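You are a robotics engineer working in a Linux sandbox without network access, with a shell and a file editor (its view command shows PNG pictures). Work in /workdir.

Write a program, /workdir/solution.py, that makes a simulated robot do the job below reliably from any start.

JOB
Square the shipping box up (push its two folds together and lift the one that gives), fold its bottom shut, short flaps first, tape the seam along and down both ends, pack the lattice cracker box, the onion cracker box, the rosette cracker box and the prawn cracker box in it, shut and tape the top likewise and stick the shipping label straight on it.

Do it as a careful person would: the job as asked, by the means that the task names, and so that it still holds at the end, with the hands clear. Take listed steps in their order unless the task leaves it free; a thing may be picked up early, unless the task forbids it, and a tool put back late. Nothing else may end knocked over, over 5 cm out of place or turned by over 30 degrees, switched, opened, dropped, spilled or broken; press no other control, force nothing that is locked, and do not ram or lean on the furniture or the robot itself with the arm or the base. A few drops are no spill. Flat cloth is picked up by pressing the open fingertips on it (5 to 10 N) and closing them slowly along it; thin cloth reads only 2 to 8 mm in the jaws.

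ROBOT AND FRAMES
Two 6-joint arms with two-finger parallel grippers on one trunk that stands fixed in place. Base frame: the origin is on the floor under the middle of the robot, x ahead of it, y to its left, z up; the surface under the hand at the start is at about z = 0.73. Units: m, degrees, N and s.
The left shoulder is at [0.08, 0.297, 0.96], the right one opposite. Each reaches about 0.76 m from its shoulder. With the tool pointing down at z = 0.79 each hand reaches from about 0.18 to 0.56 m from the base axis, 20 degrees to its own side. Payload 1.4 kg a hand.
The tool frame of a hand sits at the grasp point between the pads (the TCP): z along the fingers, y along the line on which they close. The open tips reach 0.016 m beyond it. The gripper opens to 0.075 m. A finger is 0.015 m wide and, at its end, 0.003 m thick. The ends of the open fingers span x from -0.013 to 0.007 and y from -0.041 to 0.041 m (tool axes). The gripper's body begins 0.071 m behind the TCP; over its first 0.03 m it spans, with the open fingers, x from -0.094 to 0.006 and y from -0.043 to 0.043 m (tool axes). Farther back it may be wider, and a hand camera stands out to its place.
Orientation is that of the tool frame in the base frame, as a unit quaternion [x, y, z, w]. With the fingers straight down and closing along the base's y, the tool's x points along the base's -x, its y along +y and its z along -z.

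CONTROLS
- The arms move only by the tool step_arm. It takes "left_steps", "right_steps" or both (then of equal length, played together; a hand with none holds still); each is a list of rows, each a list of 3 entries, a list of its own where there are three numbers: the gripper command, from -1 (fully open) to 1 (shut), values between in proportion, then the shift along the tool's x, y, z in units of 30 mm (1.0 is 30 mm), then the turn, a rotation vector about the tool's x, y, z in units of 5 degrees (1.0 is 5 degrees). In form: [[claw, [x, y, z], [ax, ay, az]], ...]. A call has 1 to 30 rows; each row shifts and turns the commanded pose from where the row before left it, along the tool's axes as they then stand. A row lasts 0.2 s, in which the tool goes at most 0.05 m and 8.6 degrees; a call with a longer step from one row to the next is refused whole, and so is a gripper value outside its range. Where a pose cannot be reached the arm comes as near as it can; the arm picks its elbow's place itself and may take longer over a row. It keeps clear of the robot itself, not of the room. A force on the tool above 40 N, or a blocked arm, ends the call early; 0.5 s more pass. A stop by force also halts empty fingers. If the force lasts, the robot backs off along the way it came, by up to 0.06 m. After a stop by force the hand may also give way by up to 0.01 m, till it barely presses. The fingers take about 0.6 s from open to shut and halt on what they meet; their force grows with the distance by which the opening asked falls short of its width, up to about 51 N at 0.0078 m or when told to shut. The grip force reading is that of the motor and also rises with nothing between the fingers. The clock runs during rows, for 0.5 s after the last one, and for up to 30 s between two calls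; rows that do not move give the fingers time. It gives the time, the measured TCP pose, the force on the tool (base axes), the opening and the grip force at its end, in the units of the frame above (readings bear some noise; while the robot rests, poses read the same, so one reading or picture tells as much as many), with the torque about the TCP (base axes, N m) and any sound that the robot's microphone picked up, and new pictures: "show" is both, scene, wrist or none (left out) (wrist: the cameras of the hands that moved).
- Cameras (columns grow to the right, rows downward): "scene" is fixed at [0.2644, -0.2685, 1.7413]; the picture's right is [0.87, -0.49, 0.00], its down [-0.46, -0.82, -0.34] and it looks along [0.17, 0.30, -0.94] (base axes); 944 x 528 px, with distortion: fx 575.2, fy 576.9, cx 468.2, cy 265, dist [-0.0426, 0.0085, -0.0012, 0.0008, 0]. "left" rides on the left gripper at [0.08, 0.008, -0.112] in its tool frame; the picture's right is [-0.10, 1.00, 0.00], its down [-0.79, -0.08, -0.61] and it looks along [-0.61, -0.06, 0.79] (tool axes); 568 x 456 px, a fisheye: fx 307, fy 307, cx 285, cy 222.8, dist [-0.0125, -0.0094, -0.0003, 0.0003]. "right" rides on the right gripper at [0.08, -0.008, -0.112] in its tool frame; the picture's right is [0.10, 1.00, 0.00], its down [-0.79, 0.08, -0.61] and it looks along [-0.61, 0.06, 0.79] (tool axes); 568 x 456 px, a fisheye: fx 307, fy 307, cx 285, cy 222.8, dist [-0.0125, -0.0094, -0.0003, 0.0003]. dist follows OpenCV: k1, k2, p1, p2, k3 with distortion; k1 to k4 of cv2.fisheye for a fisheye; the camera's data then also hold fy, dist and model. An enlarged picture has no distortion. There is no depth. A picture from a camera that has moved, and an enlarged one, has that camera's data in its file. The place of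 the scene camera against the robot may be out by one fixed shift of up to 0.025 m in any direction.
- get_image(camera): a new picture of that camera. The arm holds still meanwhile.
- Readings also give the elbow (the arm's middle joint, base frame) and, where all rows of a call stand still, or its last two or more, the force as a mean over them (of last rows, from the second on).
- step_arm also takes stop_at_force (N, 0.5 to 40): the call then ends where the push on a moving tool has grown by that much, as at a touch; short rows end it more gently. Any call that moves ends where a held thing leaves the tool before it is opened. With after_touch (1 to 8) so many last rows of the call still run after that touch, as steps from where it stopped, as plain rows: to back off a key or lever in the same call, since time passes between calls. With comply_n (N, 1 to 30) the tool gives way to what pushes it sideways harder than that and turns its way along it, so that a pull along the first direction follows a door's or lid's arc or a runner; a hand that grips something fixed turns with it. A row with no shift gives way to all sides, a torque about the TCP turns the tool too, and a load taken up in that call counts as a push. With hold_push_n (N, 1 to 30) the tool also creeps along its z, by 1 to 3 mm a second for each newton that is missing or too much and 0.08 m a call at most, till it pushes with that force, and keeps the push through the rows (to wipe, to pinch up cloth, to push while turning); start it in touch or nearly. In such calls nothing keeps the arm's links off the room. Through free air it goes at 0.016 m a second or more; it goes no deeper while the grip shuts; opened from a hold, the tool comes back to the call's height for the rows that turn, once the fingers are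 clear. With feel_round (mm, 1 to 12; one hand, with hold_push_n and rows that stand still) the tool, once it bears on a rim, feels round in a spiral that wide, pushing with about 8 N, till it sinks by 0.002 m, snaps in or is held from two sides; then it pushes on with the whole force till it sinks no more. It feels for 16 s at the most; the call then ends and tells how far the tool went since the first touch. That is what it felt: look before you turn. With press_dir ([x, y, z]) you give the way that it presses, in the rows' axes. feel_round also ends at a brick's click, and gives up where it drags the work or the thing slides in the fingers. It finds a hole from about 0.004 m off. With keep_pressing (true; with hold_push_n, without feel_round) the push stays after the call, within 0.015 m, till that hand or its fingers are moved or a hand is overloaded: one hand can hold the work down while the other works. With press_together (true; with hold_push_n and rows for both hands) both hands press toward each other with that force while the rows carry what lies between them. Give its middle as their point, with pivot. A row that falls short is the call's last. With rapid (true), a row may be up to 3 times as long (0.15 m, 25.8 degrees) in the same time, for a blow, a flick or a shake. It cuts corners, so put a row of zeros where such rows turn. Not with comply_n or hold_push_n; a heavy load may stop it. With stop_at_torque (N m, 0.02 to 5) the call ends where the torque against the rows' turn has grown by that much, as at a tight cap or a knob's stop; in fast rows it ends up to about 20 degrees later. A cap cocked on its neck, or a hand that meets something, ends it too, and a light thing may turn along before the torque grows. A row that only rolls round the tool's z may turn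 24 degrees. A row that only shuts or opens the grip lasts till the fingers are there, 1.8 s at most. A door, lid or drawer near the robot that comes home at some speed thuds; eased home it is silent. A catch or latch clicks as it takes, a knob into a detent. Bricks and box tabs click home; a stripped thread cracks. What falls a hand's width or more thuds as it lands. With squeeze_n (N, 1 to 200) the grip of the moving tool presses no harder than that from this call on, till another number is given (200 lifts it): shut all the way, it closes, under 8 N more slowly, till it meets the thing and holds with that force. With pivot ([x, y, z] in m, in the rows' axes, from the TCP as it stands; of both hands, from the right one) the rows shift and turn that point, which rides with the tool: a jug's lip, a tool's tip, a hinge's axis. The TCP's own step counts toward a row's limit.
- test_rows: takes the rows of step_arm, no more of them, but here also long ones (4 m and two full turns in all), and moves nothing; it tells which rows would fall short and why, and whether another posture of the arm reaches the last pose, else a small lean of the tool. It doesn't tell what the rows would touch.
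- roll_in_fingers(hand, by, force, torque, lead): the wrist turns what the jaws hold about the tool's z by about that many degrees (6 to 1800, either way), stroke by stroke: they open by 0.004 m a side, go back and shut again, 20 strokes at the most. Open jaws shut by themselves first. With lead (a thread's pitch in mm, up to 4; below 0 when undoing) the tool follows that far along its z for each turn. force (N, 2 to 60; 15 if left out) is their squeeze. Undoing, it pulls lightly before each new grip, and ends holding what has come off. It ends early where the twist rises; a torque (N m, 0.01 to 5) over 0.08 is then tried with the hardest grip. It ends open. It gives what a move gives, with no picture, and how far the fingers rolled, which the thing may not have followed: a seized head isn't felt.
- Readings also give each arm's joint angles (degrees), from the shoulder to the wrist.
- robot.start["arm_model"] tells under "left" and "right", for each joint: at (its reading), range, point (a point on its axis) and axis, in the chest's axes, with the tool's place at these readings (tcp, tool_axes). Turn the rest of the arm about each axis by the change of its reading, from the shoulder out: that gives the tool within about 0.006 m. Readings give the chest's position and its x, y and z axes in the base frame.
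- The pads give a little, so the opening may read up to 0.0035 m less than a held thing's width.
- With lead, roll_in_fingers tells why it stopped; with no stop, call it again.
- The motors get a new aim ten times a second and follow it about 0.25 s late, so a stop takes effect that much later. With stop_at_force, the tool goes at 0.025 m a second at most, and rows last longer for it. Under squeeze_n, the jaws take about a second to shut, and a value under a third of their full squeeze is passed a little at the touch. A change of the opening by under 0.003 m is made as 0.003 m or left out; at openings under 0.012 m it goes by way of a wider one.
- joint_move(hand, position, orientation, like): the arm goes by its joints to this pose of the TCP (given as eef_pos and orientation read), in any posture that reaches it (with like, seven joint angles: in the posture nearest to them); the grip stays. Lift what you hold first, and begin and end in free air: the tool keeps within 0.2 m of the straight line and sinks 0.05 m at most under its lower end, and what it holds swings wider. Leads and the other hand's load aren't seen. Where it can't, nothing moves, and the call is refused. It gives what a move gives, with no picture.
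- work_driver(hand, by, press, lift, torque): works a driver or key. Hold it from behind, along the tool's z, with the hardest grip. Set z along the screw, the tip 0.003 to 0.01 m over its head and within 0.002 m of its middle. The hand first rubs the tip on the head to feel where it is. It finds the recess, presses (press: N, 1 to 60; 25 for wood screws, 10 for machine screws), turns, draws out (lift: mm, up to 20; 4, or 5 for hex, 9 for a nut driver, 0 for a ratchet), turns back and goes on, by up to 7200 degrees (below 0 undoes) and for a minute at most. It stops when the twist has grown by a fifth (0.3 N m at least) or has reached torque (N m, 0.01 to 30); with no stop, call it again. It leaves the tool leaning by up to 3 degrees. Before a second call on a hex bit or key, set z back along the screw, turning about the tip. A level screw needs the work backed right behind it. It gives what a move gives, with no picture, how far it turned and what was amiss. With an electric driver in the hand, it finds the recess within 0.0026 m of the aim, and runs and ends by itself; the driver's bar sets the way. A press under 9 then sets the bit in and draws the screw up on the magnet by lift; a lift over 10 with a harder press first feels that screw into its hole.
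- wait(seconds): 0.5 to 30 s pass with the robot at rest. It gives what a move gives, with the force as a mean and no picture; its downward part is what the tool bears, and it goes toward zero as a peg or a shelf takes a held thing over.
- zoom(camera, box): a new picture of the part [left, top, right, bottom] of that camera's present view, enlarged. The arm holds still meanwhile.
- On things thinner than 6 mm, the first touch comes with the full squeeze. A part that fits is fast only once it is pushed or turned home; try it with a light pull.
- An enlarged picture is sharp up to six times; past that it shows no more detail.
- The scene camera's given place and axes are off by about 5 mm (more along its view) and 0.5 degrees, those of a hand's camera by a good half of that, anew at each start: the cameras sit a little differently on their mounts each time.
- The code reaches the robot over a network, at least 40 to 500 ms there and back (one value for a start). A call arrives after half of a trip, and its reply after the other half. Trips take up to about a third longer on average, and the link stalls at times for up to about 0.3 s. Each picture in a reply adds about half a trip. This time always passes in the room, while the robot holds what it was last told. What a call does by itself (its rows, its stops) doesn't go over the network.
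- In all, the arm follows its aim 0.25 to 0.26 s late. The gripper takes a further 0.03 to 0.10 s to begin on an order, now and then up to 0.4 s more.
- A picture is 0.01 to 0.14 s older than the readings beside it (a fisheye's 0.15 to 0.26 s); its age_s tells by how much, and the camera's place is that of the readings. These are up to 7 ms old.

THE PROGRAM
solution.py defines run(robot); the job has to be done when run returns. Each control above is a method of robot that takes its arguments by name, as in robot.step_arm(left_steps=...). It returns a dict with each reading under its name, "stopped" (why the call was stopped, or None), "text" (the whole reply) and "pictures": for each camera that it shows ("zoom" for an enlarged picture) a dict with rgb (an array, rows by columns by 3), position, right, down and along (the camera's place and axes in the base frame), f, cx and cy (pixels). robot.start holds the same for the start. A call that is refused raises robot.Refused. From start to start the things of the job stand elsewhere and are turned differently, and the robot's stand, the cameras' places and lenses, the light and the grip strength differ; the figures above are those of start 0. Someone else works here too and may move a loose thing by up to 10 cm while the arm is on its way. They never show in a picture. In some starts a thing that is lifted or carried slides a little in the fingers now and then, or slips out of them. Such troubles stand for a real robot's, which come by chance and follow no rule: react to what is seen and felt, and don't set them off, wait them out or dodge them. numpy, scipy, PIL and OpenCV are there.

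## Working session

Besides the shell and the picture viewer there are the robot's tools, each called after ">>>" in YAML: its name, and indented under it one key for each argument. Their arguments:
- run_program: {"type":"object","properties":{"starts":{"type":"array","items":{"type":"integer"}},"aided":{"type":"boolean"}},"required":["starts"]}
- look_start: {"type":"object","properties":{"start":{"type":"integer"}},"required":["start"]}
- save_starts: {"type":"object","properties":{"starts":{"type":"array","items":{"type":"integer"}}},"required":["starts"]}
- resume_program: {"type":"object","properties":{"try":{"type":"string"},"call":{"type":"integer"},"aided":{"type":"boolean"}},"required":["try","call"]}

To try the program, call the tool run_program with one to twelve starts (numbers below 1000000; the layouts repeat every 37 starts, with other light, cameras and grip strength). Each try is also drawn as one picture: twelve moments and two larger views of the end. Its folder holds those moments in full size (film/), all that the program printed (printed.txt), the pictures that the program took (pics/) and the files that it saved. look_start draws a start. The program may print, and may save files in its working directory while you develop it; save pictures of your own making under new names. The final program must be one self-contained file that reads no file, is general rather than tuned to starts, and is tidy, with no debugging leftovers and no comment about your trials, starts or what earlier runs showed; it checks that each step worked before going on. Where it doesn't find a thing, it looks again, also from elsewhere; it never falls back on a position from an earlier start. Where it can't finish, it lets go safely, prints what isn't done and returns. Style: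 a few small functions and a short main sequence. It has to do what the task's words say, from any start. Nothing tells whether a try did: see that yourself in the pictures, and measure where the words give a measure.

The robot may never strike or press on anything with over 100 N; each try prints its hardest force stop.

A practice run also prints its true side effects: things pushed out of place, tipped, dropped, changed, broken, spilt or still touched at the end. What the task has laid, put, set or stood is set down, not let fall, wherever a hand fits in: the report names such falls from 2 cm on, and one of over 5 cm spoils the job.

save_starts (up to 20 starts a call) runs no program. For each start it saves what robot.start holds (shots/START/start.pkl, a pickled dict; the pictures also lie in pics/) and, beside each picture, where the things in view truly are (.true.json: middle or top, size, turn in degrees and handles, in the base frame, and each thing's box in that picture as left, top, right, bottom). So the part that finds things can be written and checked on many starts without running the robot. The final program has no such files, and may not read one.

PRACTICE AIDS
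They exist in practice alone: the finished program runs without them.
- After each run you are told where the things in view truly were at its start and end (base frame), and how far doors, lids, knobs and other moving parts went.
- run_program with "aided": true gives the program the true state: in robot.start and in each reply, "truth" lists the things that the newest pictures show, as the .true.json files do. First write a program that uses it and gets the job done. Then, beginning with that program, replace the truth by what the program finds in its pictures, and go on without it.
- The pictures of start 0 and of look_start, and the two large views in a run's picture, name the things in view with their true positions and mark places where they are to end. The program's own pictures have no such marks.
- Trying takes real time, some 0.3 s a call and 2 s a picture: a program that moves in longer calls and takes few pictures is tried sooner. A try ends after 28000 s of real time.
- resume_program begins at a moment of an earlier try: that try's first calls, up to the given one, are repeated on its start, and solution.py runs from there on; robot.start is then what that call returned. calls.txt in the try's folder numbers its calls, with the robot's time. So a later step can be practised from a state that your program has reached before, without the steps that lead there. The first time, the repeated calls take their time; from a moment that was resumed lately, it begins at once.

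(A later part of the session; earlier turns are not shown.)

```bash
cd /workdir; cat src/f_*.py
```

```text
# ---------------------------------------------------------------- the shipping box

FOOTPRINT = grid((-0.11, -0.04, 0.04, 0.11), (-0.08, 0, 0.08), [0])
LEFT, RIGHT, NEAR, FAR = range(4)
BOTTOM_UP, TOP_UP = (dict(upper=np.full(4, angle), lower=np.full(4, 90 - angle)) for angle in (90., 0.))
RESTS = (pose(UPRIGHT * Z), pose(0.844 * Z, spin(1, -90)), pose(0.814 * Z, spin(0, 90)))
FOLDS = ((0, 0, 0, 0), (90, 0, 0, 0), (0, 90, 0, 0), (90, 45, 0, 15), (90, 90, 0, 0), (90, 90, 0, 30), (90, 90, 0, 55),
         (90, 90, 45, 30), (90, 90, 53, 53), (90, 90, 90, 90))


def skew(shear, wall):
    """From the middle of a sheared box to the frame that fits its near (-1) or far (1) wall."""
    return pose(0.081 * wall * (toward(shear) - Y))


def prised(shear):
    """From the frame of the flat box to that of the box that lies there opened a little."""
    return pose((-0.02, 0, 0)) @ LYING @ skew(2, -1) @ skew(shear, 1)


class Station:
    """Some work at the box: the height of its frame, the spot liked for it, the turns allowed and the hands' goals."""

    def __init__(self, scene, z, liked, turns, goals, outline=FOOTPRINT):
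        self.scene, self.z, self.liked, self.turns, self.goals, self.outline = scene, z, liked, np.array(turns), goals, outline

    def rate(self, frames, but=(), least=-10):
        """Scores frames by their room and by how easy the goals are.

        A goal may hold several poses, of which the easiest counts, or several stages of those.
        """
        blocks, score = self.scene.blocks("box", *but), self.scene.room(frames, self.outline, ("box",) + but)
        for arm, goal in self.goals:
            good = score > least
            score[good] = np.minimum(score[good], arm.ease(frames[good, None, None], goal, blocks, 0.04, least=least).min(1).max(1))
        return score

    def best(self, but=(), enough=14):
        """A frame at which the goals are easy, as near to the liked spot as may be, and its score."""
        spots = grid(np.arange(0.26, 0.6, 0.012), np.arange(-0.34, 0.12, 0.012), self.liked[2] + self.turns)
        costs, best = length((spots - self.liked) * [25, 25, 0.12]), (-np.inf, None, None)
        for part in np.array_split(costs.argsort(), 12):
            if enough - costs[part[0]] > best[0]:
                frames = level(spots[part], self.z)
                score = self.rate(frames, but, max(-15, best[0] + costs[part[0]]))
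                best = max(best, *zip(np.minimum(score, enough) - costs[part], frames, score), key=lambda choice: choice[0])
        return best[1:]


class Box:
    """The opened box: the frame of its middle, its shear, and the angles of its upper and lower flaps."""

    def __init__(self, scene, T, shear):
        self.scene, self.rig, self.T, self.shear = scene, scene.rig, T, shear
        self.upper, self.lower = np.zeros((2, 4))
        self.grip, self.taped, self.packed = None, False, []
        scene.box = self

    @property
    def empty(self):
        return self.lower.max() < 45

    @property
    def lying(self):
        return self.T[2, 2] < 0.7

    def wall(self, wall):
        return self.T @ skew(self.shear, wall)

    def faces(self):
        return carton(self.shear, self.upper, self.lower)

    def blocks(self):
        return [(pose(middle, frame(np.cross(a, b), a)), np.array([length(a), length(b), 0.002]))
                for middle, a, b in moved(self.T, self.faces())]

    def fit(self, views, lost, reach, shear, bend):
        """Fits the frame, the shear and the upper flaps to views; returns the share of the outline that shows.

        If the box is lost, it is sought first, turned by up to that angle.
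        """
        if lost:
            spots = grid(*[np.arange(-0.14, 0.14, 0.013) * (1 + lost / 200)] * 2, range(-lost, lost + 1, 8)) + self.T[:3, 3] * [1, 1, 0]
            spot = next(search(views, model((moved(pose(R=self.T[:3, :3]), self.faces()), "card")), self.T[2, 3], spots, 1))
            self.T, reach = level(spot, self.T[2, 3]) @ pose(R=self.T[:3, :3]), 0.02
        near = self.wall(-1)
        fit = Fit(lambda x: moved(nudged(near, x[:6]) @ skew(x[6], 1), carton(x[6], x[7:], self.lower)), ["card"] * 12,
                  np.r_[np.zeros(6), self.shear, self.upper],
                  np.r_[[5 if lost else 1] * 2, 400 * reach, reach, reach, 0.011 if lost else 0.003, shear, np.broadcast_to(bend, 4)], views, reach)
        self.shear, self.upper = fit.x[6], fit.x[7:]
        self.T = nudged(near, fit.x[:6] * [0, 0, 1, 1, 1, 0]) @ skew(self.shear, 1)
        return fit.share

    def look(self, reach=0.015, shear=2, bend=5, or_else=(), unlikely=(), searches=(0, 40)):
        """Corrects what is known of the box from pictures, and returns how far it is from where it was.

        or_else and unlikely list other states that it may be in.
        """
        views, before, tried = self.scene.views(self.T[:3, 3]), self.T, []
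        for lost in searches:
            for doubt, state in [(0, {})] + [(0.03, state) for state in or_else] + [(0.12, state) for state in unlikely]:
                box = copy.copy(self)
                vars(box).update(state)
                share = box.fit(views, lost, reach, shear, bend)
                area = sum(view.covered(box.blocks(), "card", before[:3, 3]) for view in views)
                tried.append((share + 40 * area - doubt - 0.04 * bool(lost), share, box))
            _, share, box = max(tried, key=lambda trial: trial[0])
            if share > (0.45 if lost else 0.58):
                vars(self).update(vars(box))
                return length(self.T[:3, 3] - before[:3, 3])
        raise Trouble("the box is not where it should be")

    def locate(self):
        """Finds the box anew, however it has come to lie, and how far its flaps are folded."""
        spots, states = [spot_of(self.T) + (0, 0, turn) for turn in (0, 180)], []
        if self.empty and not self.taped:
            plain = dict(upper=np.zeros(4))
            states += [dict(plain, T=level(spots[0], STANDING), shear=shear) for shear in (15, 42, 70, 90)]
            states += [dict(plain, T=level(spot, FLAT) @ prised(shear), shear=shear) for spot in spots for shear in (2, 25, 50, 80)]
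        elif self.taped and not self.packed:
            states += [dict(BOTTOM_UP, T=level(spots[0], STANDING))]
            states += [dict(TOP_UP, T=level(spot, 0) @ rest) for spot in spots for rest in RESTS]
        self.look(0.02, 8, 8, states, searches=[88])
        if not self.lying and self.shear > 52:
            self.look(0.015, 4, 12, [dict(upper=np.array(angles, float)) for angles in FOLDS])
        if self.lying and self.shear < 12:
            self.T, self.shear = lengthwise(self.scene.views(self.T[:3, 3]), level(spot_of(self.T), FLAT)) @ LYING, 2

    def take(self, arm, wall, grip):
        """Grips the near or far upper flap; grip gives the hand's pose for its side and the flap's angle."""
        def goal():
            return self.wall(wall) @ grip(arm.side, self.upper[FAR if wall > 0 else NEAR])

        for _ in range(4):
            away = self.way_off(arm, goal())
            self.scene.transit(arm, shifted(goal(), away), 0.06)
            if self.look() > 0.02:
                continue
            self.rig.settle({arm: shifted(goal(), 0.6 * away)}, tries=1)
            self.rig.settle({arm: goal()})
            self.rig.grip(arm, 0, 4, squeeze_n=200)
            if arm.width > 0.001:
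                return self.hold(arm, wall)
            self.leave(arm)
        raise Trouble("the %s hand got no grip on the flap" % arm.name)

    def hold(self, arm, wall):
        self.grip = arm, wall, inverse(self.wall(wall)) @ arm.pose

    def bend(self, grip, angle):
        """Turns the flap that is held to this angle."""
        arm, wall, _ = self.grip
        flap = FAR if wall > 0 else NEAR
        held = arm.pose @ inverse(grip(arm.side, self.upper[flap]))
        for stage in np.linspace(self.upper[flap], angle, int(abs(angle - self.upper[flap]) / 20 + 1.6))[1:]:
            self.rig.settle({arm: grip(arm.side, stage)}, held)
            self.upper[flap] = stage
        self.hold(arm, wall)

    def leave(self, arm):
        self.grip = None if self.grip and self.grip[0] is arm else self.grip
        self.rig.grip(arm, 0.052, 2)
        self.rig.go({arm: shifted(arm.pose, self.way_off(arm, arm.pose))}, speed=0.02)

    def way_off(self, arm, T):
        """The shift that takes open fingers off a flap: back along them as far as the arm can, else out past its edge."""
        ways = np.array([(0.07, 0.035), (0.04, 0.05), (0.015, 0.06), (-0.005, 0.07)]) @ [-T[:3, 2], self.T[:3, 2]]
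        return arm.easiest(pose(), shifted(T, ways), self.scene.blocks("box"))[0][:3, 3] - T[:3, 3]

    def carry(self, goal, lift):
        """Takes the box by the flap that is held to a new frame, with its lowest edge lift above the table."""
        arm, wall, grip = self.grip
        grip, faces = skew(self.shear, wall) @ grip, self.faces()
        corners = (grid([1], (-1, 1), (-1, 1)) @ faces).reshape(-1, 3)
        way = [blend(self.T, goal, share) for share in np.linspace(0, 1, 7)]
        way = [raised(B, TABLE + lift - place(B, corners)[:, 2].min()) for B in way]
        arm.carry(None, 1.2, inverse(grip)[:3, 3])
        for stage in (way[:3], way[3:5], way[5:]):
            self.rig.go({arm: [B @ grip for B in stage]}, learn=0.6, speed=0.015, turn=5)
        arm.carry(None)
        self.rig.settle({arm: goal @ grip}, learn=0.6)
        check(arm.width > 0.001, "the box slipped out of the %s hand" % arm.name)
        self.T = goal


def next_slide(scene, F, goal, outline, points):
    """The best stage on the way from frame F to the goal, and the points at which the hands press for that."""
    rig, blocks = scene.rig, scene.blocks("box")
    way = spot_of(goal) - spot_of(F)
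    way[2] = wrapped(way[2])
    steps = np.vstack([way, grid(*[np.arange(-0.12, 0.13, 0.02)] * 2, range(-36, 37, 9))])
    frames = level(spot_of(F) + steps * np.linspace(0, 1, 4)[:, None, None], F[2, 3])
    room = scene.room(frames, outline, ("box",))
    fine = (room.min(0) > min(2, room[0, 0] - 3)) & (np.abs(steps) < (0.15, 0.15, 46)).all(1)
    for i in np.argsort(length((steps - way) * [1, 1, 0.003]) + ~fine)[:200]:
        P = place(frames[:, i], points)
        easy = [np.minimum(arm.ease(pose(), pressing(arm, P), blocks, 0.02).min(0), 10) for arm in rig.arms]
        score = np.minimum(easy[0][:, None], easy[1]) * ((P[:, :, None, 1] - P[:, None, :, 1]).min(0) > 0.115)
        if score.max() > 4:
            pair = np.unravel_index((score + 15 * length(points[:, None] - points) * (score > 4)).argmax(), score.shape)
            return frames[1:, i], dict(zip(rig.arms, points[list(pair)]))
    raise Trouble("the box cannot be slid to where it is needed")


def slide(box, station, points, lying=pose()):
    """Slides the flat or the closed box, under two pressing hands, to where the work at it is easy."""
    scene, rig = box.scene, box.rig
    goal, best = station.best(enough=12)

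    def hands(F, z=0., force=0.):
        return {arm: (raised(pressing(arm, place(F, point)), z), -force * Z) for arm, point in chosen.items()}

    for _ in range(7):
        F = box.T @ inverse(lying)
        if station.rate(F[None])[0] > min(7, best - 3) or apart(F, goal) < 0.018:
            return
        frames, chosen = next_slide(scene, F, goal, station.outline, points)
        for arm, (T, _) in hands(F, 0.015).items():
            scene.transit(arm, backed(T, 0.03), 0.02)
        if box.look(0.015, 0.1, 0.1) > 0.02:
            continue
        rig.go(hands(box.T @ inverse(lying), 0.015), speed=0.015)
        rig.go(hands(box.T @ inverse(lying), 0, 5), learn=0.6, touching=rig.arms, speed=0.007)
        for F in frames:
            rig.go(hands(F, 0, 5), learn=0.6, touching=rig.arms, speed=0.01)
        box.T = F @ lying
        for _ in range(4):
            box.look(0.025, 0.1, 0.1)
            lack = difference(frames[-1] @ lying, box.T)
            if apart(frames[-1] @ lying, box.T) < 0.01 or length(lack[3:]) > 0.05:
                break
            F = nudged(F, lack)
            rig.go(hands(F, 0, 5), learn=0.3, touching=rig.arms, speed=0.007)
            box.T = nudged(box.T, lack / 2)
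        rig.go({arm: [arm.pose, backed(arm.pose, 0.06)] for arm in rig.arms}, speed=0.015)
        box.look(0.02, 0.1, 0.1)


# ---------------------------------------------------------------- squaring up

FLAT_OUTLINE = grid(np.linspace(-0.19, 0.19, 7), np.linspace(-0.13, 0.13, 5), [0])


def opening_station(box):
    (left, right), (x, y, heading) = box.rig.arms, spot_of(box.T)
    goals = [(left, (at_fold(1, 0.214), 20 * X - 6 * Z)), (right, at_fold(-1, 0.22)), (right, shifted(at_fold(-1, 0.06), 0.16 * Z))]
    goals += [(left, prised(25) @ skew(25, 1) @ T) for T in SCOOP]
    return Station(box.scene, FLAT, (x, y, np.clip(wrapped(heading + 90), -20, 15) - 90), range(-42, 43, 6), goals, FLAT_OUTLINE)


def prise(box, first):
    """Pushes the flat box's two folds together and lifts the right one, so that the box stays a little open.

    The right fingertips try heights about the first: too low, the fold does not give; too high, they ride over it.
    """
    scene, rig, (left, right) = box.scene, box.rig, box.rig.arms
    F = box.T @ inverse(LYING)
    pin, pusher = (arm.easiest(F, at_fold(arm.side, 0.217), scene.blocks("box"), 0)[0] for arm in rig.arms)
    scene.transit(left, F @ raised(pin, 0.05), 0)
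    scene.transit(right, F @ raised(pusher, 0.05), 0)
    if box.look(0.015, 0.1, 0.1) > 0.02:
        return
    F = box.T @ inverse(LYING)
    rig.settle({left: raised(pin, 0.02), right: raised(pusher, 0.02)}, F)
    rig.go({left: raised(pin, -0.014), right: raised(pusher, -0.014)}, F, speed=0.005)
    pin, pusher = (pose((inverse(F) @ arm.pose)[:3, 3], T[:3, :3]) for arm, T in ((left, pin), (right, pusher)))

    def push(stages):
        """Stages are the force and the height of the right hand; returns how far that is from where it landed."""
        rig.go({left: [(pin, 0.9 * max(force, 3) * X - 6 * Z) for force, _ in stages],
                right: [(shifted(pusher, (x + 0.016 * (force == 0), 0, z)), -force * X) for force, z in stages]}, F, speed=0.01)
        return (inverse(F) @ right.pose - pusher)[[0, 2], 3]

    rig.go({left: [(pin, -6 * Z), (pin, 3 * X - 6 * Z)], right: [raised(pusher, 0.008), shifted(pusher, (-0.075, 0, 0.006))]}, F, speed=0.012)
    x, bias = (inverse(F) @ right.pose - pusher)[[0, 2], 3] - [0, 0.006]
    for height in np.maximum(first + np.array([0, -0.002, 0.002, -0.004, 0.001]), 0.001):
        for _ in range(4):
            reached, z = push([(0, height - bias), (4, height - bias)])
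            bias += z - height
            if abs(z - height) < 0.001:
                break
        x = reached
        if x - push([(10, height), (12, height + 0.025), (26, height + 0.03), (24, height + 0.07)])[0] > 0.025:
            arc = [shifted(pusher, (x - 0.162, 0, 0) + 0.162 * toward(angle)[[0, 2, 1]]) for angle in (55, 80, 60, 45, 28)]
            rig.go({left: (pin, 4 * X - 6 * Z), right: [(T, -4 * X) for T in arc[:2]] + arc[2:]}, F, speed=0.015)
            break
        push([(12, height), (0, height)])
    rig.go({left: [pin, shifted(pin, (-0.02, 0, 0.1))], right: shifted(inverse(F) @ right.pose, (0.03, 0, 0.05))}, F, speed=0.015)
    box.look(0.02, 6, 2, [dict(T=F @ prised(25), shear=25)])


def unfold(box):
    for height in (0.0065, 0.004, 0.002, 0.0055, 0.003):
        slide(box, opening_station(box), grid((-0.15, -0.08, 0.08, 0.15), (-0.08, 0, 0.08), [0.004]), LYING)
        prise(box, height)
        if box.shear > 12:
            return
        box.shear, box.upper, box.T = 2, np.zeros(4), level(spot_of(box.T), FLAT) @ LYING
    raise Trouble("the flat box would not open")


def standing_station(box):
    left = box.rig.left
    goals = [(left, raised(skew(42, 1) @ LIFTING_GRIP, z)) for z in (0, 0.05)] + [(left, skew(42, -1) @ flap_grip(1))]
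    return Station(box.scene, STANDING, (0.44, -0.08, -70), range(-30, 61, 10), goals, FOOTPRINT @ [X, toward(42), Z])


def stand_up(box):
    """Takes the lying box by the flap on top and stands it on its top flaps."""
    scene, rig, left = box.scene, box.rig, box.rig.left
    grip = LIFTING_GRIP
    goal = standing_station(box).best()[0]
    scene.watch(rig.right, min(goal, box.T, key=lambda T: T[1, 3]))
    for _ in range(3):
        scene.transit(left, raised(box.wall(1) @ SCOOP[0], 0.05), 0.064)
        if box.look(0.015, 4, 2) < 0.02:
            break
    for T in SCOOP[:2]:
        rig.settle({left: T}, box.wall(1))
    left.jaws = 0
    rig.go({left: SCOOP[2]}, box.wall(1), hold=5, squeeze_n=6)
    rig.go({left: SCOOP[3]}, box.wall(1), speed=0.012)
    rig.grip(left, 0, squeeze_n=200)
    check(left.width > 0.001, "the left hand got no grip on the flap")
    box.shear, box.grip = 42, (left, 1, grip)
    box.T = left.pose @ inverse(skew(42, 1) @ grip)
    box.carry(goal, 0.03)
    box.leave(left)
    box.look(0.02, 10)


def square(box):
    """Bends the walls' creases past square, so that they spring back by little."""
    rig, (left, right), B = box.rig, box.rig.arms, box.wall(-1)
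    held, start = inverse(B) @ left.pose, shifted(on_right_wall(box.shear), 0.05 * X)
    lifted = [raised(on_right_wall(shear), 0.025) for shear in (60, 85, 100, 114, 95, 75, 60)]
    box.scene.transit(right, B @ raised(start, 0.025), 0)
    rig.settle({left: raised(held, 0.025)}, B)
    rig.go({right: lifted[:3]}, B, speed=0.015)
    rig.settle({left: raised(held, 0.025), right: lifted[3]}, B)
    rig.go({left: raised(held, 0.025), right: lifted[4:]}, B, speed=0.015)
    rig.settle({left: raised(held, -0.003), right: shifted(lifted[-1], 0.03 * X)}, B)
    box.shear, box.T = 68, B @ skew(68, 1)
    box.look(0.015, 8)
    check(box.shear > 52, "the box did not stay square")
```

```bash
cd /workdir; cat src/g_*.py src/h_*.py
```

```text
# ---------------------------------------------------------------- folding

BEFORE_PUSH = level((-0.005, -0.018, -4), 0)
LID_POINTS = grid((-0.085, 0, 0.085), (-0.06, 0.06), [LID - 0.002])


def short_flap_station(box, first):
    """The short flaps are folded beginning with the arm first."""
    second = box.rig.other(first)
    goals = [(second, flap_grip(second.side)), (first, end_grip(first.side))] + [(box.rig.left, end_grip(1, angle)) for angle in (0, 58)]
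    for arm in box.rig.arms:
        goals += [(arm, on_short_flap(arm.side, 0)), (arm, (on_short_flap(arm.side, 60), 4 * arm.side * X - 6 * Z))]
    goals += [(arm, (on_short_flap(arm.side, 165), -4 * arm.side * X)) for arm in box.rig.arms if arm.side > 0 or arm is first]
    z = STANDING if first.side < 0 else UPRIGHT
    return Station(box.scene, z, (0.45, -0.08, -85), range(-21, 22, 7), goals)


def bend_short_flap(box, arm, aside):
    """Bends a short flap far down into the box, so that it springs back to level; returns whether it did.

    The push is made aside, by the wall that is held, since it would otherwise shear the box and jam the flap.
    """
    rig, (other, wall, _), side = box.rig, box.grip, arm.side
    B, e, this = box.wall(wall), side * X, np.arange(4) == (LEFT if side > 0 else RIGHT)
    held = inverse(B) @ other.pose

    def on(angle):
        return on_short_flap(side, angle, aside)

    def push(angle, tries):
        force = np.interp(angle, (0, 20, 60, 80), (1, 4, 4, 2)) * spin(1, side * angle) @ e
        rig.settle({arm: (on(angle), force), other: (held, -force * X)}, B, tries, slack=0.025)

    def bent(angle):
        return dict(upper=np.where(this, angle, box.upper))

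    def look(angle, or_else, unlikely=()):
        vars(box).update(bent(angle), shear=89, T=B)
        box.look(0.012, 5, np.where(this, 15, 4), [or_else], unlikely)

    box.scene.transit(arm, B @ shifted(on(0), -(0.035 + 0.12 * toward(box.shear)[0]) * e), 0.062)
    rig.go({arm: shifted(on(0), -0.02 * e)}, B, speed=0.012)
    for angle in (0, 12, 22, 32):
        push(angle, 2)
    look(28, dict(bent(13), shear=107, T=B @ skew(107, -wall)))
    if box.shear > 99 and box.empty:
        rig.go({arm: shifted(on(0), -0.07 * e), other: held}, B, speed=0.015)
        box.shear, box.T = 72, B @ skew(72, -wall)
        return False
    for angle, tries in ((45, 3), (60, 1), (80, 1)):
        push(angle, tries)
    rig.go({arm: [on(110), (on(140), -2 * e), (on(166), -4 * e)], other: [held, (held, 2 * e), (held, 4 * e)]}, B, speed=0.012)
    for _ in range(5):
        deep = shifted(on(166), (inverse(B) @ other.pose - held)[:3, 3] * [1, 1, 0])
        if (inverse(B) @ arm.pose - deep)[:3, 3] @ e < 0.002:
            break
        rig.go({arm: (deep, -4 * e), other: (held, 4 * e)}, B, 1, 0.03)
    rig.go({arm: [on(140), on(110), on(80), on(50), shifted(on(30), -0.03 * e + 0.025 * Z)], other: held}, B, speed=0.02)
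    look(90, bent(150), [bent(15), bent(45)])
    box.upper = np.minimum(box.upper, 90)
    return box.upper[this] > 70


def fold_short_flap(box, arm, asides):
    done = box.upper[LEFT if arm.side > 0 else RIGHT] > 78
    check(done or any(bend_short_flap(box, arm, aside) for aside in asides), "a short flap would not stay down")


def trap_short_flap(box):
    """Holds the right flap down on the load while the far flap swings over it."""
    rig, (left, right), B = box.rig, box.rig.arms, box.T
    held = inverse(B) @ left.pose @ inverse(end_grip(1))
    box.scene.transit(right, B @ shifted(holding_short_flap(0), 0.04 * X), 0)
    for angle in (0, 15, 30, 45, 60, 80, 97):
        rig.settle({right: holding_short_flap(angle), left: held @ end_grip(1)}, B)
    for angle in (20, 40, 60):
        rig.settle({right: holding_short_flap(97), left: held @ end_grip(1, angle)}, B)
    rig.go({right: [holding_short_flap(80), holding_short_flap(50), shifted(holding_short_flap(30), (0.05, 0, 0.01))]}, B, speed=0.015)
    box.upper[[RIGHT, FAR]] = 86, 58


def fold_short_flaps(box):
    """Each short flap is pushed against a hold on the long flap that keeps the box square."""
    empty = box.empty
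    first, second = box.rig.arms[::-1] if empty else box.rig.arms
    box.take(second, -1, flap_grip)
    box.bend(flap_grip, 0)
    goal = short_flap_station(box, first).best()[0]
    box.scene.watch(first, goal)
    box.carry(goal @ skew(box.shear, 1), 0.025 if box.shear < 60 else 0.006)
    box.look()
    if box.shear < 60:
        square(box)
    fold_short_flap(box, first, (-0.029, -0.034, -0.038) if empty else (-0.022,) * 3)
    box.take(first, 1, end_grip)
    box.leave(second)
    box.bend(end_grip, 0)
    if empty:
        fold_short_flap(box, second, (0, 0, 0))
        box.take(second, 1, end_grip)
        box.leave(first)
        box.bend(end_grip, 58)
    else:
        trap_short_flap(box)
    box.look()
    check(box.upper[[LEFT, RIGHT]].min() > 75 and box.upper[FAR] > 40, "the short flaps are not under the far flap")
    box.hold(box.rig.left, 1)


def taping_station(box, z):
    left, right = box.rig.arms
    gunner = holding(copy.copy(right), "gun", TAPING_GRIP)
    goals = [(left, BEFORE_PUSH @ end_grip(1, 58)), (left, end_grip(1, 28)), (right, BEFORE_PUSH @ on_near_flap(0)),
             (right, (on_near_flap(90), -11 * Z)), (left, on_far_flap(15, 0.06)), (left, (on_far_flap(88, 0.044), -10 * Z)),
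             (left, (on_lid(0), -14 * Z))]
    goals += [(gunner, (rolling(x, height, tilt) @ TAPING_GRIP, np.array(force))) for x, height, tilt, force in (
        (0.145, -0.055, LEAD, (0, 0, 0)), (0.145, 0.03, LEAD, (0, 0, 0)), (0, 0.012, 0, (0, 0, -7)), (-0.09, 0.012, 50, (0, 0, -5)),
        (-0.15, -0.055, 50, (0, 0, 0)), (-0.125, -0.055, 32, (4, 0, 0)))]
    goals += [] if z == STANDING else [(left, laying(1)[:, None]), (right, on_label(0.025, 0))]
    return Station(box.scene, z, (0.47, -0.12, -40), range(-24, 19, 6), goals)


def lift_off(box, arm, away):
    """Takes a pressing hand off the lid: first its force, then straight up, then away."""
    T = inverse(box.T) @ arm.pose
    box.rig.go({arm: [T, raised(T, 0.03), shifted(T, away)]}, box.T, speed=0.015)


def press_seam(box, stages):
    """Brings the left hand's two fingers down on the long flaps; a stage is the far flap's angle and the jaws' width."""
    rig, left, B = box.rig, box.rig.left, box.T
    box.scene.transit(left, B @ raised(on_far_flap(*stages[0]), 0.045), stages[0][1])
    for angle, width in (*stages, (80, 0.044)):
        left.jaws = width
        rig.settle({left: on_far_flap(angle, width)}, B, slack=0.027)
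    rig.settle({left: (on_far_flap(88, 0.044), -10 * Z)}, B, learn=0.5, touching=[left])
    box.upper = np.full(4, 90.)


def fold_near_flap(box, goal):
    """Turns the box by its far flap and folds the near flap, which pushes the box on a little."""
    scene, rig, (left, right) = box.scene, box.rig, box.rig.arms
    if not box.grip:
        box.take(left, 1, end_grip)
        box.bend(end_grip, 58)
    scene.watch(right, goal)
    box.carry(goal @ BEFORE_PUSH, 0.003)
    box.look()
    B = box.T
    held = inverse(B) @ left.pose @ inverse(end_grip(1, 58))
    scene.transit(right, B @ shifted(on_near_flap(0), -0.035 * Y), 0.06)
    for near, far in ((0, 58), (15, 58), (28, 52), (42, 40), (56, 28), (72, 28), (88, 28)):
        force = min(7, near / 2) * spin(0, -near) @ Y
        rig.settle({right: (on_near_flap(near), force), left: (held @ end_grip(1, far), -0.8 * force[1] * Y)}, B, 4, 0.004, slack=0.03)
        check(left.width > 0.001, "the far flap slipped out of the left hand")
    rig.settle({right: (on_near_flap(90), -11 * Z)}, B, learn=0.7, touching=[right])
    box.leave(left)
    box.upper[[NEAR, FAR]] = 88, 27
    box.look(bend=(2, 2, 8, 8), unlikely=[dict(upper=np.array([90, 90, 5, 30.]))])
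    check(box.upper[NEAR] > 70, "the near flap did not go down")


def fold_long_flaps(box):
    """Ends with the left hand pressing on both; they may be held down already by a piece of tape."""
    station = taping_station(box, STANDING if box.empty else UPRIGHT)
    if box.upper.min() > 80:
        slide(box, station, LID_POINTS)
        press_seam(box, [(64, 0.044)])
    else:
        fold_near_flap(box, station.best()[0])
        press_seam(box, ((15, 0.06), (32, 0.06), (48, 0.05), (64, 0.044)))
        lift_off(box, box.rig.right, (0, -0.06, 0.07))
    box.look(bend=(1, 1, 8, 8), unlikely=[dict(upper=np.array([90, 90, 45, 90.]))])
    check(box.upper.min() > 80, "the long flaps are not held down")


# ---------------------------------------------------------------- taping

class Strip:
    """One strip of tape, rolled up the right end, along the seam and down the left end.

    x and z are where the roller is, with heights counted from the lid as the roller feels it, and y is where it finds the seam.
    """

    def __init__(self, box):
        self.box, self.rig, self.B, (self.left, self.right) = box, box.rig, box.T, box.rig.arms
        lean = np.clip(difference(TAPING_GRIP, self.right.grip)[1], -3, 3)
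        self.grip = pose(ROLLER, spin(1, lean)) @ pose(-ROLLER) @ self.right.grip
        self.x = self.y = self.z = 0.

    def roll(self, x, z, tilt, push=(0, 0, 0), y=0., learn=0.5, speed=0.015, lid=None):
        """Moves the roller, and the left hand if it has a goal on the lid."""
        goals = {self.right: (rolling(x, z, tilt, self.y + y) @ self.grip, np.array(push)), **({self.left: lid} if lid else {})}
        self.rig.go(goals, self.B, learn, touching=[arm for arm in goals if goals[arm][1].any()], speed=speed)
        self.x, _, self.z = place(inverse(self.B) @ self.right.pose, self.right.tip) - LID * Z

    def hover(self, x, z, tilt, y=0.):
        self.rig.settle({self.right: rolling(x, z, tilt, self.y + y) @ self.grip}, self.B, 4, 0.004, 0.7, 0.015)

    def lay(self, way, push, lid=None):
        """Rolls along a way until the tape is heard to run; if it is not, the roller is off the seam and tries either side."""
        self.rig.heard = ""
        for y in (0, 0.011, -0.011, 0.02, -0.02):
            for x, z, tilt in way + way[-1:] * (1 + (y != 0)):
                self.roll(x, z, tilt, push, y, lid=lid)
                if "rip" in self.rig.heard:
                    self.y += 0.8 * y
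                    return
        raise Trouble("the tape does not run")

    def up_right_end(self):
        self.hover(0.085, 0.025, LEAD, -0.055)
        self.roll(0.085, 0.008, LEAD, -4 * Z, -0.055, speed=0.006)
        self.B = raised(self.B, self.z - 0.012)
        self.roll(0.1, 0.03, LEAD, y=-0.04)
        self.hover(0.14, 0.02, LEAD)
        self.hover(0.14, -0.048, LEAD)
        self.lay([(0.122, -0.054, LEAD), (0.122, -0.04, LEAD)], -4.5 * X)
        self.roll(0.122, -0.027, LEAD, -4.5 * X)
        if self.z < -0.02:
            self.lay([(0.122, -0.008, LEAD)], -4.5 * X)
        edge = self.x
        self.roll(edge + 0.016, -0.01, LEAD)
        self.roll(edge + 0.016, 0.024, LEAD)
        self.hover(edge - 0.021, 0.022, LEAD)
        self.lay([(edge - 0.021, 0.012, 0), (edge - 0.038, 0.012, 0)], -7 * Z)

    def along_seam(self):
        """The left hand gives up the seam once the tape holds it, and then keeps the box from sliding."""
        box, rig, left = self.box, self.rig, self.left
        for x in (0.06, 0.037, 0.012):
            self.lay([(x, 0.012, 0)], -7 * Z)
        lift_off(box, left, (-0.04, 0.08, 0.06))
        box.scene.transit(left, box.T @ backed(on_lid(0.04), 0.03), 0)
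        for x, tilt in ((-0.015, 15), (-0.045, 32), (-0.075, 48)):
            self.lay([(x, 0.012, tilt)], -7 * Z)
        rig.settle({left: on_lid(0.025)}, box.T)
        rig.go({left: (on_lid(0.002), -14 * Z)}, box.T, 0.5, touching=[left], speed=0.008)
        self.roll(-0.09, 0.012, 50, -6 * Z)
        self.B = raised(self.B, self.z - 0.012)
        for x in np.arange(-0.1, -0.16, -0.01):
            self.roll(x, 0.012, 50, -6 * Z, learn=0.2)
            if self.z < 0.004:
                break
        self.hover(self.x - 0.008, -0.012, 50)

    def down_left_end(self):
        """Ends by tipping the gun until its blade parts the tape."""
        lid = (on_lid(0.002), -14 * Z - 3 * X)
        self.roll(self.x + 0.012, -0.012, 50, 4.5 * X, lid=lid)
        for z in (-0.031, -0.049):
            if self.z > z + 0.011:
                self.lay([(self.x, z, 50)], 4.5 * X, lid)
        for tilt in (42, 33, 25):
            if "snap" not in self.rig.heard.split("rip")[-1]:
                self.roll(self.x, -0.05, tilt, 4 * X)
        self.roll(self.x - 0.035, -0.05, 35, lid=(on_lid(0.002), -8 * Z))


def take_gun(box):
    """Takes the gun up and brings it over the box; one that sits badly in the hand is set down and taken anew."""
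    scene, right = box.scene, box.rig.right
    for _ in range(8):
        if readiness(scene, "gun")[1] < 3:
            clear_away(scene, "gun")
        elif take(scene, right, "gun", GUN_GRIP):
            regard_gun(scene)
            scene.transit(right, box.T @ rolling(0.1, 0.06, LEAD, -0.05) @ TAPING_GRIP, speed=0.025)
            if still_held(scene, right, "gun"):
                if regard_gun(scene) and apart(right.grip, TAPING_GRIP) < 0.035:
                    return
                put(scene, right, "gun", scene.aside["gun"])
    raise Trouble("the tape gun could not be taken up")


def tape_seam(box):
    """Lays a strip on the seam that the left hand holds shut."""
    scene, rig, (left, right) = box.scene, box.rig, box.rig.arms
    take_gun(box)
    strip = Strip(box)
    try:
        strip.up_right_end()
        strip.along_seam()
        strip.down_left_end()
    finally:
        T = shifted(inverse(box.T) @ right.pose, 0.015 * np.sign(strip.x) * (strip.z < 0) * X)
        rig.go({right: [T, raised(T, 0.05 - strip.z)]}, box.T, speed=0.015)
    lift_off(box, left, (-0.03, 0.03, 0.05))
    scene.watch(left, box.T)
    put(scene, right, "gun", scene.aside["gun"])
    scene.watch(right, box.T)
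    box.look(0.03, 1, 3, unlikely=[dict(upper=np.array([90, 90, 53, 53.]))])
    check(box.upper.min() > 80, "the tape does not hold the seam")
    box.taped = True
```

```bash
cd /workdir; cat src/i_*.py src/j_*.py src/k_*.py src/x_*.py src/z_*.py; cat dev/b.sh
```

```text
# ---------------------------------------------------------------- turning over

TURNED = pose((-0.024, 0, UPRIGHT - STANDING))
ON_END = pose((-0.03, 0, -0.017), spin(1, -90))


def turning_station(box):
    goals = [(arm, shifted(clamps(arm.side)[[0, 3, 7]], gap * arm.side * Y)) for arm in box.rig.arms for gap in (-0.015, 0.03)]
    return Station(box.scene, STANDING, (0.42, -0.12, -15), range(-18, 19, 6), goals, grid((-0.17, 0, 0.15), (-0.08, 0, 0.08), [0]))


def roll_over(box):
    """Lifts the box between two fingertips, rolls it over its right end and sets it down on its bottom."""
    scene, rig = box.scene, box.rig
    slide(box, turning_station(box), LID_POINTS)
    ways = {}
    for arm in rig.arms:
        T = clamps(arm.side)
        score = [arm.ease(box.T, goal, scene.blocks("box"), 0, TABLE) for goal in ((T, -9 * arm.side * Y), shifted(T[[0, -1]], 0.03 * arm.side * Y))]
        ways[arm] = T[:, np.vstack(score).min(0).argmax()]

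    def hands(stage, gap=0., force=0.):
        return {arm: (shifted(way[stage], gap * arm.side * Y), -force * arm.side * Y) for arm, way in ways.items()}

    for _ in range(3):
        for arm, (T, _) in hands(0, 0.035).items():
            scene.transit(arm, box.T @ T, 0)
        if box.look(0.015, 1, 1) < 0.02:
            break
    rig.settle(hands(0, 0.015), box.T)
    rig.go(hands(0, 0, 3), box.T, 0.6, touching=rig.arms, speed=0.008)
    for stage in range(8):
        rig.go(hands(stage, 0, 9), box.T, 0.6, touching=rig.arms, speed=0.012, turn=5)
        if length(rig.left.pose[:3, 3] - rig.right.pose[:3, 3]) < 0.17:
            break
    rig.go(hands(stage), box.T, speed=0.01)
    rig.go(hands(stage, 0.035), box.T, speed=0.015)
    others = [dict(BOTTOM_UP, T=box.T), dict(T=box.T @ ON_END)]
    vars(box).update(TOP_UP, T=box.T @ TURNED)
    for arm in rig.arms:
        scene.watch(arm, box.T)
    box.look(0.03, 1, 2, others)


def turn_over(box):
    """Ends with the box carried by a flap, which also rights it if it lies, to where it is packed."""
    if box.empty:
        roll_over(box)
    check(not box.empty, "the box did not turn over")
    goal, blocks = packing_station(box).best()[0], box.scene.blocks("box")

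    def ease(plan):
        T, arm, wall = plan
        return arm.ease(np.array([blend(T, goal, share) for share in (0, 0.5, 1)]), flap_grip(arm.side, 0, wall), blocks).min()

    box.T, arm, wall = max(itertools.product([box.T] + [box.T @ HALF_TURN] * (not box.packed), box.rig.arms, (-1, 1)), key=ease)
    box.take(arm, wall, lambda side, angle: flap_grip(side, angle, wall))
    box.carry(goal, 0.03 if box.lying else 0.006)
    box.leave(arm)
    box.scene.watch(box.rig.right, goal)
    box.look(0.02, 1)


# ---------------------------------------------------------------- packing

SLOTS = ((1, -0.027), (-1, -0.027), (1, 0.011), (-1, 0.011))


def packing_station(box):
    left, right = box.rig.arms
    goals = [(right, flap_grip(-1)), (right, raised(flap_grip(-1), 0.03)), (left, in_box(0.045, 0, 0.178))]
    goals += [(left, in_box(0.058, 0.045 * side, z, 9 * side)) for side in (1, -1) for z in (-0.027, 0.08)]
    return Station(box.scene, UPRIGHT, (0.44, -0.02, -80), range(-14, 36, 7), goals)


def stow(box, name, side, z):
    """Lets the cracker box in the left hand down along a long wall at the right end; returns whether it got there."""
    scene, rig, left = box.scene, box.rig, box.rig.left

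    def go(x, y, height, lean=0, tries=1, **options):
        rig.settle({left: in_box(x, side * y, height, side * lean)}, box.T, tries, **options)

    for _ in range(3):
        scene.transit(left, box.T @ in_box(0.045, 0, 0.178), speed=0.025)
        if not still_held(scene, left, name):
            return False
        if box.look(0.015, 1, 3) < 0.02:
            break
    go(0.045, 0, 0.135, tries=2)
    go(0.058, 0, 0.13, tries=2, tolerance=0.003)
    go(0.058, 0.02, z + 0.075, 8, learn=0.3)
    go(0.058, 0.046, z + 0.05, 10, 2, slack=0.025)
    go(0.058, 0.044, z + 0.012, 8, 2, slack=0.025)
    go(0.058, 0.042, z - 0.003, 6, learn=0.3, speed=0.007)
    left.carry(None)
    rig.grip(left, 0.063)
    rig.go({left: [in_box(0.058, 0.04 * side, z + 0.04, 8 * side), in_box(0.055, 0.02 * side, 0.09), in_box(0.05, 0, 0.175)]}, box.T, speed=0.02)
    return True


def pack(box):
    scene, left = box.scene, box.rig.left
    for _ in range(20):
        waiting = [name for name in CRACKERS if name not in box.packed]
        if not waiting:
            scene.watch(left, box.T)
            return box.look(0.015, 1, 3)
        grip, score, name = max(((*readiness(scene, name), name) for name in waiting), key=lambda choice: choice[1])
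        if score < 1:
            clear_away(scene, min(waiting, key=lambda name: length((scene.at[name][:3, 3] - left.axis))))
        elif take(scene, left, name, grip) and stow(box, name, *SLOTS[len(box.packed)]):
            box.packed.append(name)
    raise Trouble("the %s cracker box could not be packed" % waiting[0])


# ---------------------------------------------------------------- the label

LABEL_Y = 0.027


def laying(roll):
    """The hand's poses that lay the hanging label on the box, and that back away from it."""
    return np.array([pose((x, LABEL_Y, 0.049 + z), flat_hand(pitch, roll)) for x, z, pitch in (
        (-0.03, 0.085, 72), (-0.032, 0.065, 74), (-0.043, 0.045, 78), (-0.052, 0.025, 80), (-0.056, 0.014, 80),
        (-0.085, 0.014, 80), (-0.1, 0.03, 72))])


def on_label(x, z):
    return tip_at((x, LABEL_Y, 0.049 + z), down(90, 40), STRAIGHT_EDGE)


def label_in(scene, T, reach):
    """Looks for the label about a frame; returns its spot in that frame, if it shows."""
    fit = Fit(lambda x: moved(T @ level(x, 0), sheet(0, 0, 0.057, 0.038)), ["label"], np.zeros(3), (reach, reach, 500 * reach),
              scene.views(T[:3, 3]), reach, 0.008)
    return fit.x if fit.share > 0.55 else None


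def take_label(box):
    """Pinches the end of the label that stands out from its feeder and peels it off."""
    scene, rig, (left, right) = box.scene, box.rig, box.rig.arms
    scene.watch(right, box.T)
    for _ in range(4):
        pitch, roll = grid((72, 64), (1, -1)).T
        grips = pose((-0.057, 0, 0.004), flat_hand(pitch, roll))
        ease = [left.ease(scene.at["label"], T, scene.blocks("label"), 0.03) for T in (grips, shifted(grips, -0.05 * X), raised(grips, 0.1))]
        left.grip = grip = grips[(np.minimum(np.min(ease, 0), 8) + roll).argmax()]
        scene.transit(left, scene.at["label"] @ shifted(grip, (-0.05, 0, 0.01)), 0.03)
        if scene.recheck("label") > 0.02:
            continue
        L = scene.at["label"]
        rig.settle({left: shifted(grip, -0.04 * X)}, L, 3, 0.002)
        rig.settle({left: grip}, L, 3, 0.002)
        rig.grip(left, 0, 4, squeeze_n=200)
        rig.go({left: [shifted(grip, d) for d in ((0, 0, 0.01), (0.005, 0, 0.025), (0.01, 0, 0.05), (0, 0, 0.1))]}, L, 0.3, speed=0.006)
        return left.carry([[0, 0, 0.06, 0.05]], name="label")
    raise Trouble("the label does not stay in place")


def stick_label(box):
    scene, rig, (left, right) = box.scene, box.rig, box.rig.arms
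    way = laying(np.sign(left.grip[2, 1]))
    for _ in range(3):
        scene.transit(left, box.T @ raised(way[0], 0.02), speed=0.02)
        if box.look(0.015, 1, 1) < 0.02:
            break
    B = box.T
    left.carry(None)
    for T in way[:5]:
        rig.settle({left: T}, B, tolerance=0.003)
    scene.transit(right, B @ on_label(0.025, 0.05), 0.03)
    rig.settle({right: on_label(0.025, 0.02)}, B)
    rig.go({right: (on_label(0.025, 0), -8 * Z)}, B, 0.5, touching=[right], speed=0.008)
    rig.grip(left, 0.012)
    rig.go({left: list(way[5:])}, B, 0.3, speed=0.006)
    scene.park(left)
    for x in (0.04, 0, -0.04):
        rig.go({right: (on_label(x, 0), -7 * Z)}, B, 0.5, touching=[right], speed=0.008)
    rig.go({right: [right.pose, raised(right.pose, 0.05)]}, speed=0.015)
    scene.watch(right, B)


def check_label(box):
    box.look(0.015, 1, 1)
    spot = label_in(box.scene, box.T @ pose((0, LABEL_Y, LID)), 0.015)
    check(spot is not None and abs(spot[2]) < 8, "the label does not lie straight on the box")


# ---------------------------------------------------------------- the job

def make_room(box):
    """Moves the things that are in the way of the work, or that the left hand cannot reach."""
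    scene, rig = box.scene, box.rig
    stations = [opening_station(box), standing_station(box), turning_station(box), packing_station(box)]
    stations += [short_flap_station(box, arm) for arm in rig.arms] + [taping_station(box, z) for z in (STANDING, UPRIGHT)]
    for _ in range(4):
        if readiness(scene, "gun")[1] < 3:
            clear_away(scene, "gun")
    for station in stations:
        ideal, best = station.best(LOOSE)
        hindering = LOOSE if station.best()[1] < min(7, best - 2) else ()
        for name in sorted(hindering, key=lambda name: -length((scene.at[name] - ideal)[:3, 3])):
            others = tuple(other for other in hindering if other != name)
            hindering = others if station.best(others)[1] >= min(7, best - 2) else hindering
        for name in hindering:
            clear_away(scene, name)
    for name in CRACKERS:
        alone = copy.copy(scene)
        alone.at, alone.box = {key: T for key, T in scene.at.items() if key == name or key not in CRACKERS}, None
        if slanted(alone, rig.left, name, scene.at[name], CRACKER_GRIPS)[1].max() < 1:
            clear_away(scene, name)


def tidy_up(box):
    """Puts the gun back, as near to where it lay as there is room."""
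    scene, home = box.scene, box.scene.home["gun"]

    def nearness(frames):
        return -100 * length(place(frames, GUN_OUTLINE) - place(home, GUN_OUTLINE)).mean(-1)

    scene.park(box.rig.left)
    frames = level(spot_of(home) + GUN_STEPS, home[2, 3])
    frames = frames[scene.room(frames, GUN_OUTLINE[3:], ("gun",), 0) > 2]
    frames = frames[handle_reach(scene, frames) > 3]
    frames = frames[np.argsort(-nearness(frames))[:20]]
    for _ in range(3):
        if len(frames) and nearness(scene.at["gun"]) < nearness(frames[0]) - 2.5:
            move(scene, "gun", frames, nearness(frames))
    if nearness(scene.at["gun"]) < -4 and handle_reach(scene, home[None])[0] < 3:
        drag_gun(scene, nearness)
    scene.park(box.rig.right)


def recover(box):
    """Frees both hands, and looks at the box and at what has been dropped."""
    scene, rig = box.scene, box.rig
    for arm in rig.arms:
        if arm.holds:
            rig.go({arm: [arm.pose, raised(arm.pose, 0.05)]}, speed=0.015)
        else:
            box.leave(arm)
    for arm in rig.arms:
        if arm.holds in LOOSE:
            put(scene, arm, arm.holds, scene.aside[arm.holds])
        scene.watch(arm, box.T, None if arm.holds else OPEN)
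    box.locate()
    for name in LOOSE:
        if name not in scene.at and name not in box.packed:
            scene.seek(name)


CLOSING = (fold_short_flaps, fold_long_flaps, tape_seam)
STEPS = (make_room, unfold, stand_up, *CLOSING, turn_over, pack, *CLOSING, take_label, stick_label, tidy_up, check_label)


def due(box, number):
    """The number of the step to go on with, by the look of the box, after this one has failed."""
    if STEPS[number] not in (unfold, stand_up, *CLOSING):
        return number - (STEPS[number] is pack)
    if box.lying:
        return STEPS.index(unfold if box.shear < 12 else stand_up)
    first = STEPS.index(fold_short_flaps, 0 if box.empty else STEPS.index(pack))
    return first + int(box.upper[[LEFT, RIGHT]].min() > 78 and box.shear > 75)


def work(box, number=0):
    """Does the steps from this one on, and returns those that are left undone."""
    setbacks = 0
    while number < len(STEPS) and setbacks < 8:
        if succeeds(STEPS[number], box):
            number += 1
        elif any(succeeds(recover, box) for _ in range(3)):
            number, setbacks = due(box, number), setbacks + 1
        else:
            break
    return STEPS[number:]


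def run(robot):
    scene, undone = Scene(Rig(robot)), STEPS
    if any(succeeds(Scene.survey, scene) for _ in range(2)):
        undone = work(Box(scene, scene.at.pop("flat") @ LYING, 2))
    if undone:
        print("Not done:", ", ".join(step.__name__.replace("_", " ") for step in undone))

class Enough(BaseException): pass
SEEN = []
def succeeds(action, subject):
    subject.rig.stops = 0
    if BOX:
        f = sys._getframe(1); f = f if "number" in f.f_locals else f.f_back
        n = f.f_locals["number"]; tag = n + 50 * (action is recover)
        save(subject.scene, tag + 100 * SEEN.count(tag), action.__name__); SEEN.append(tag)
        if n > LAST_STEP or sum(t >= 50 for t in SEEN) > MOST: raise Enough
    try: action(subject)
    except Trouble as e:
        log("\n", now(), "Trouble:", e, *["%s" % f.name for f in traceback.extract_tb(e.__traceback__)[1:4]], end=""); return False
    return True
def run(robot):
    try:
        if RESUME:
            states = [pickle.load(open(f, "rb")) for r in RESUME[0].split(",") for f in glob.glob("/workdir/runs/%s_start*/state_%d.pkl" % (r, RESUME[1]))]
            scene = restore(robot, min(states, key=lambda d: sum(length(d[h]["reading"][:3, 3] - robot.start[h + "_eef_pos"]) for h in ("left", "right")) + abs(d["t"] - robot.start["time"]) * 1e-4)); number = RESUME[1] % 100
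        else:
            scene = Scene(Rig(Spy(robot))); check(any(succeeds(Scene.survey, scene) for _ in range(2)), "no survey"); log("\n", *[n[:3] + " " + off(n, T) + ";" for n, T in scene.at.items()], end="")
            Box(scene, scene.at.pop("flat") @ LYING, 2); number = 0
        BOX[:] = [scene.box]
        if number >= 50: scene.rig.stops = 0; recover(scene.box); number = due(scene.box, number - 50)
        log("\n== 99", "DONE" if not work(scene.box, number) else "UNDONE", now(), end="")
    except Enough: pass
    except Exception as e:
        log("\n", now(), "EXC", repr(e), *["%s:%d" % (f.name, f.lineno) for f in traceback.extract_tb(e.__traceback__)[1:]]); scene.view()
    log()
#!/bin/bash
# b.sh LAST_STEP [RUN FIRST_STEP]: dev build
cd /workdir/src; { cat [a-x]_*.py y_dev.py; echo "LAST_STEP = $1"; if [ -n "$2" ]; then echo "RESUME = ('$2', $3)"; else echo "RESUME = None"; fi; echo "TRACE.update('$TRACE'.split())"; [ -n "$EXTRA" ] && cat $EXTRA; cat z_main.py; } > ../solution.py; python3 -c "import ast;ast.parse(open('../solution.py').read())"
if [ -n "$2" ]; then python3 - "$2" "$3" <<'P'
import sys,glob,pickle
for r in sys.argv[1].split(','):
  for f in sorted(glob.glob(f'/workdir/runs/{r}_start*/state_{sys.argv[2]}.pkl')):
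    t=pickle.load(open(f,'rb'))['t']; d=f.rsplit('/',1)[0]
    L=[(abs(float(l.split()[1])-t),int(l.split()[0])) for l in open(d+'/calls.txt') if l.split()[0].isdigit()]
    print(d.split('/')[-1],'call',min(L)[1],end='; ')
print()
P
fi
```

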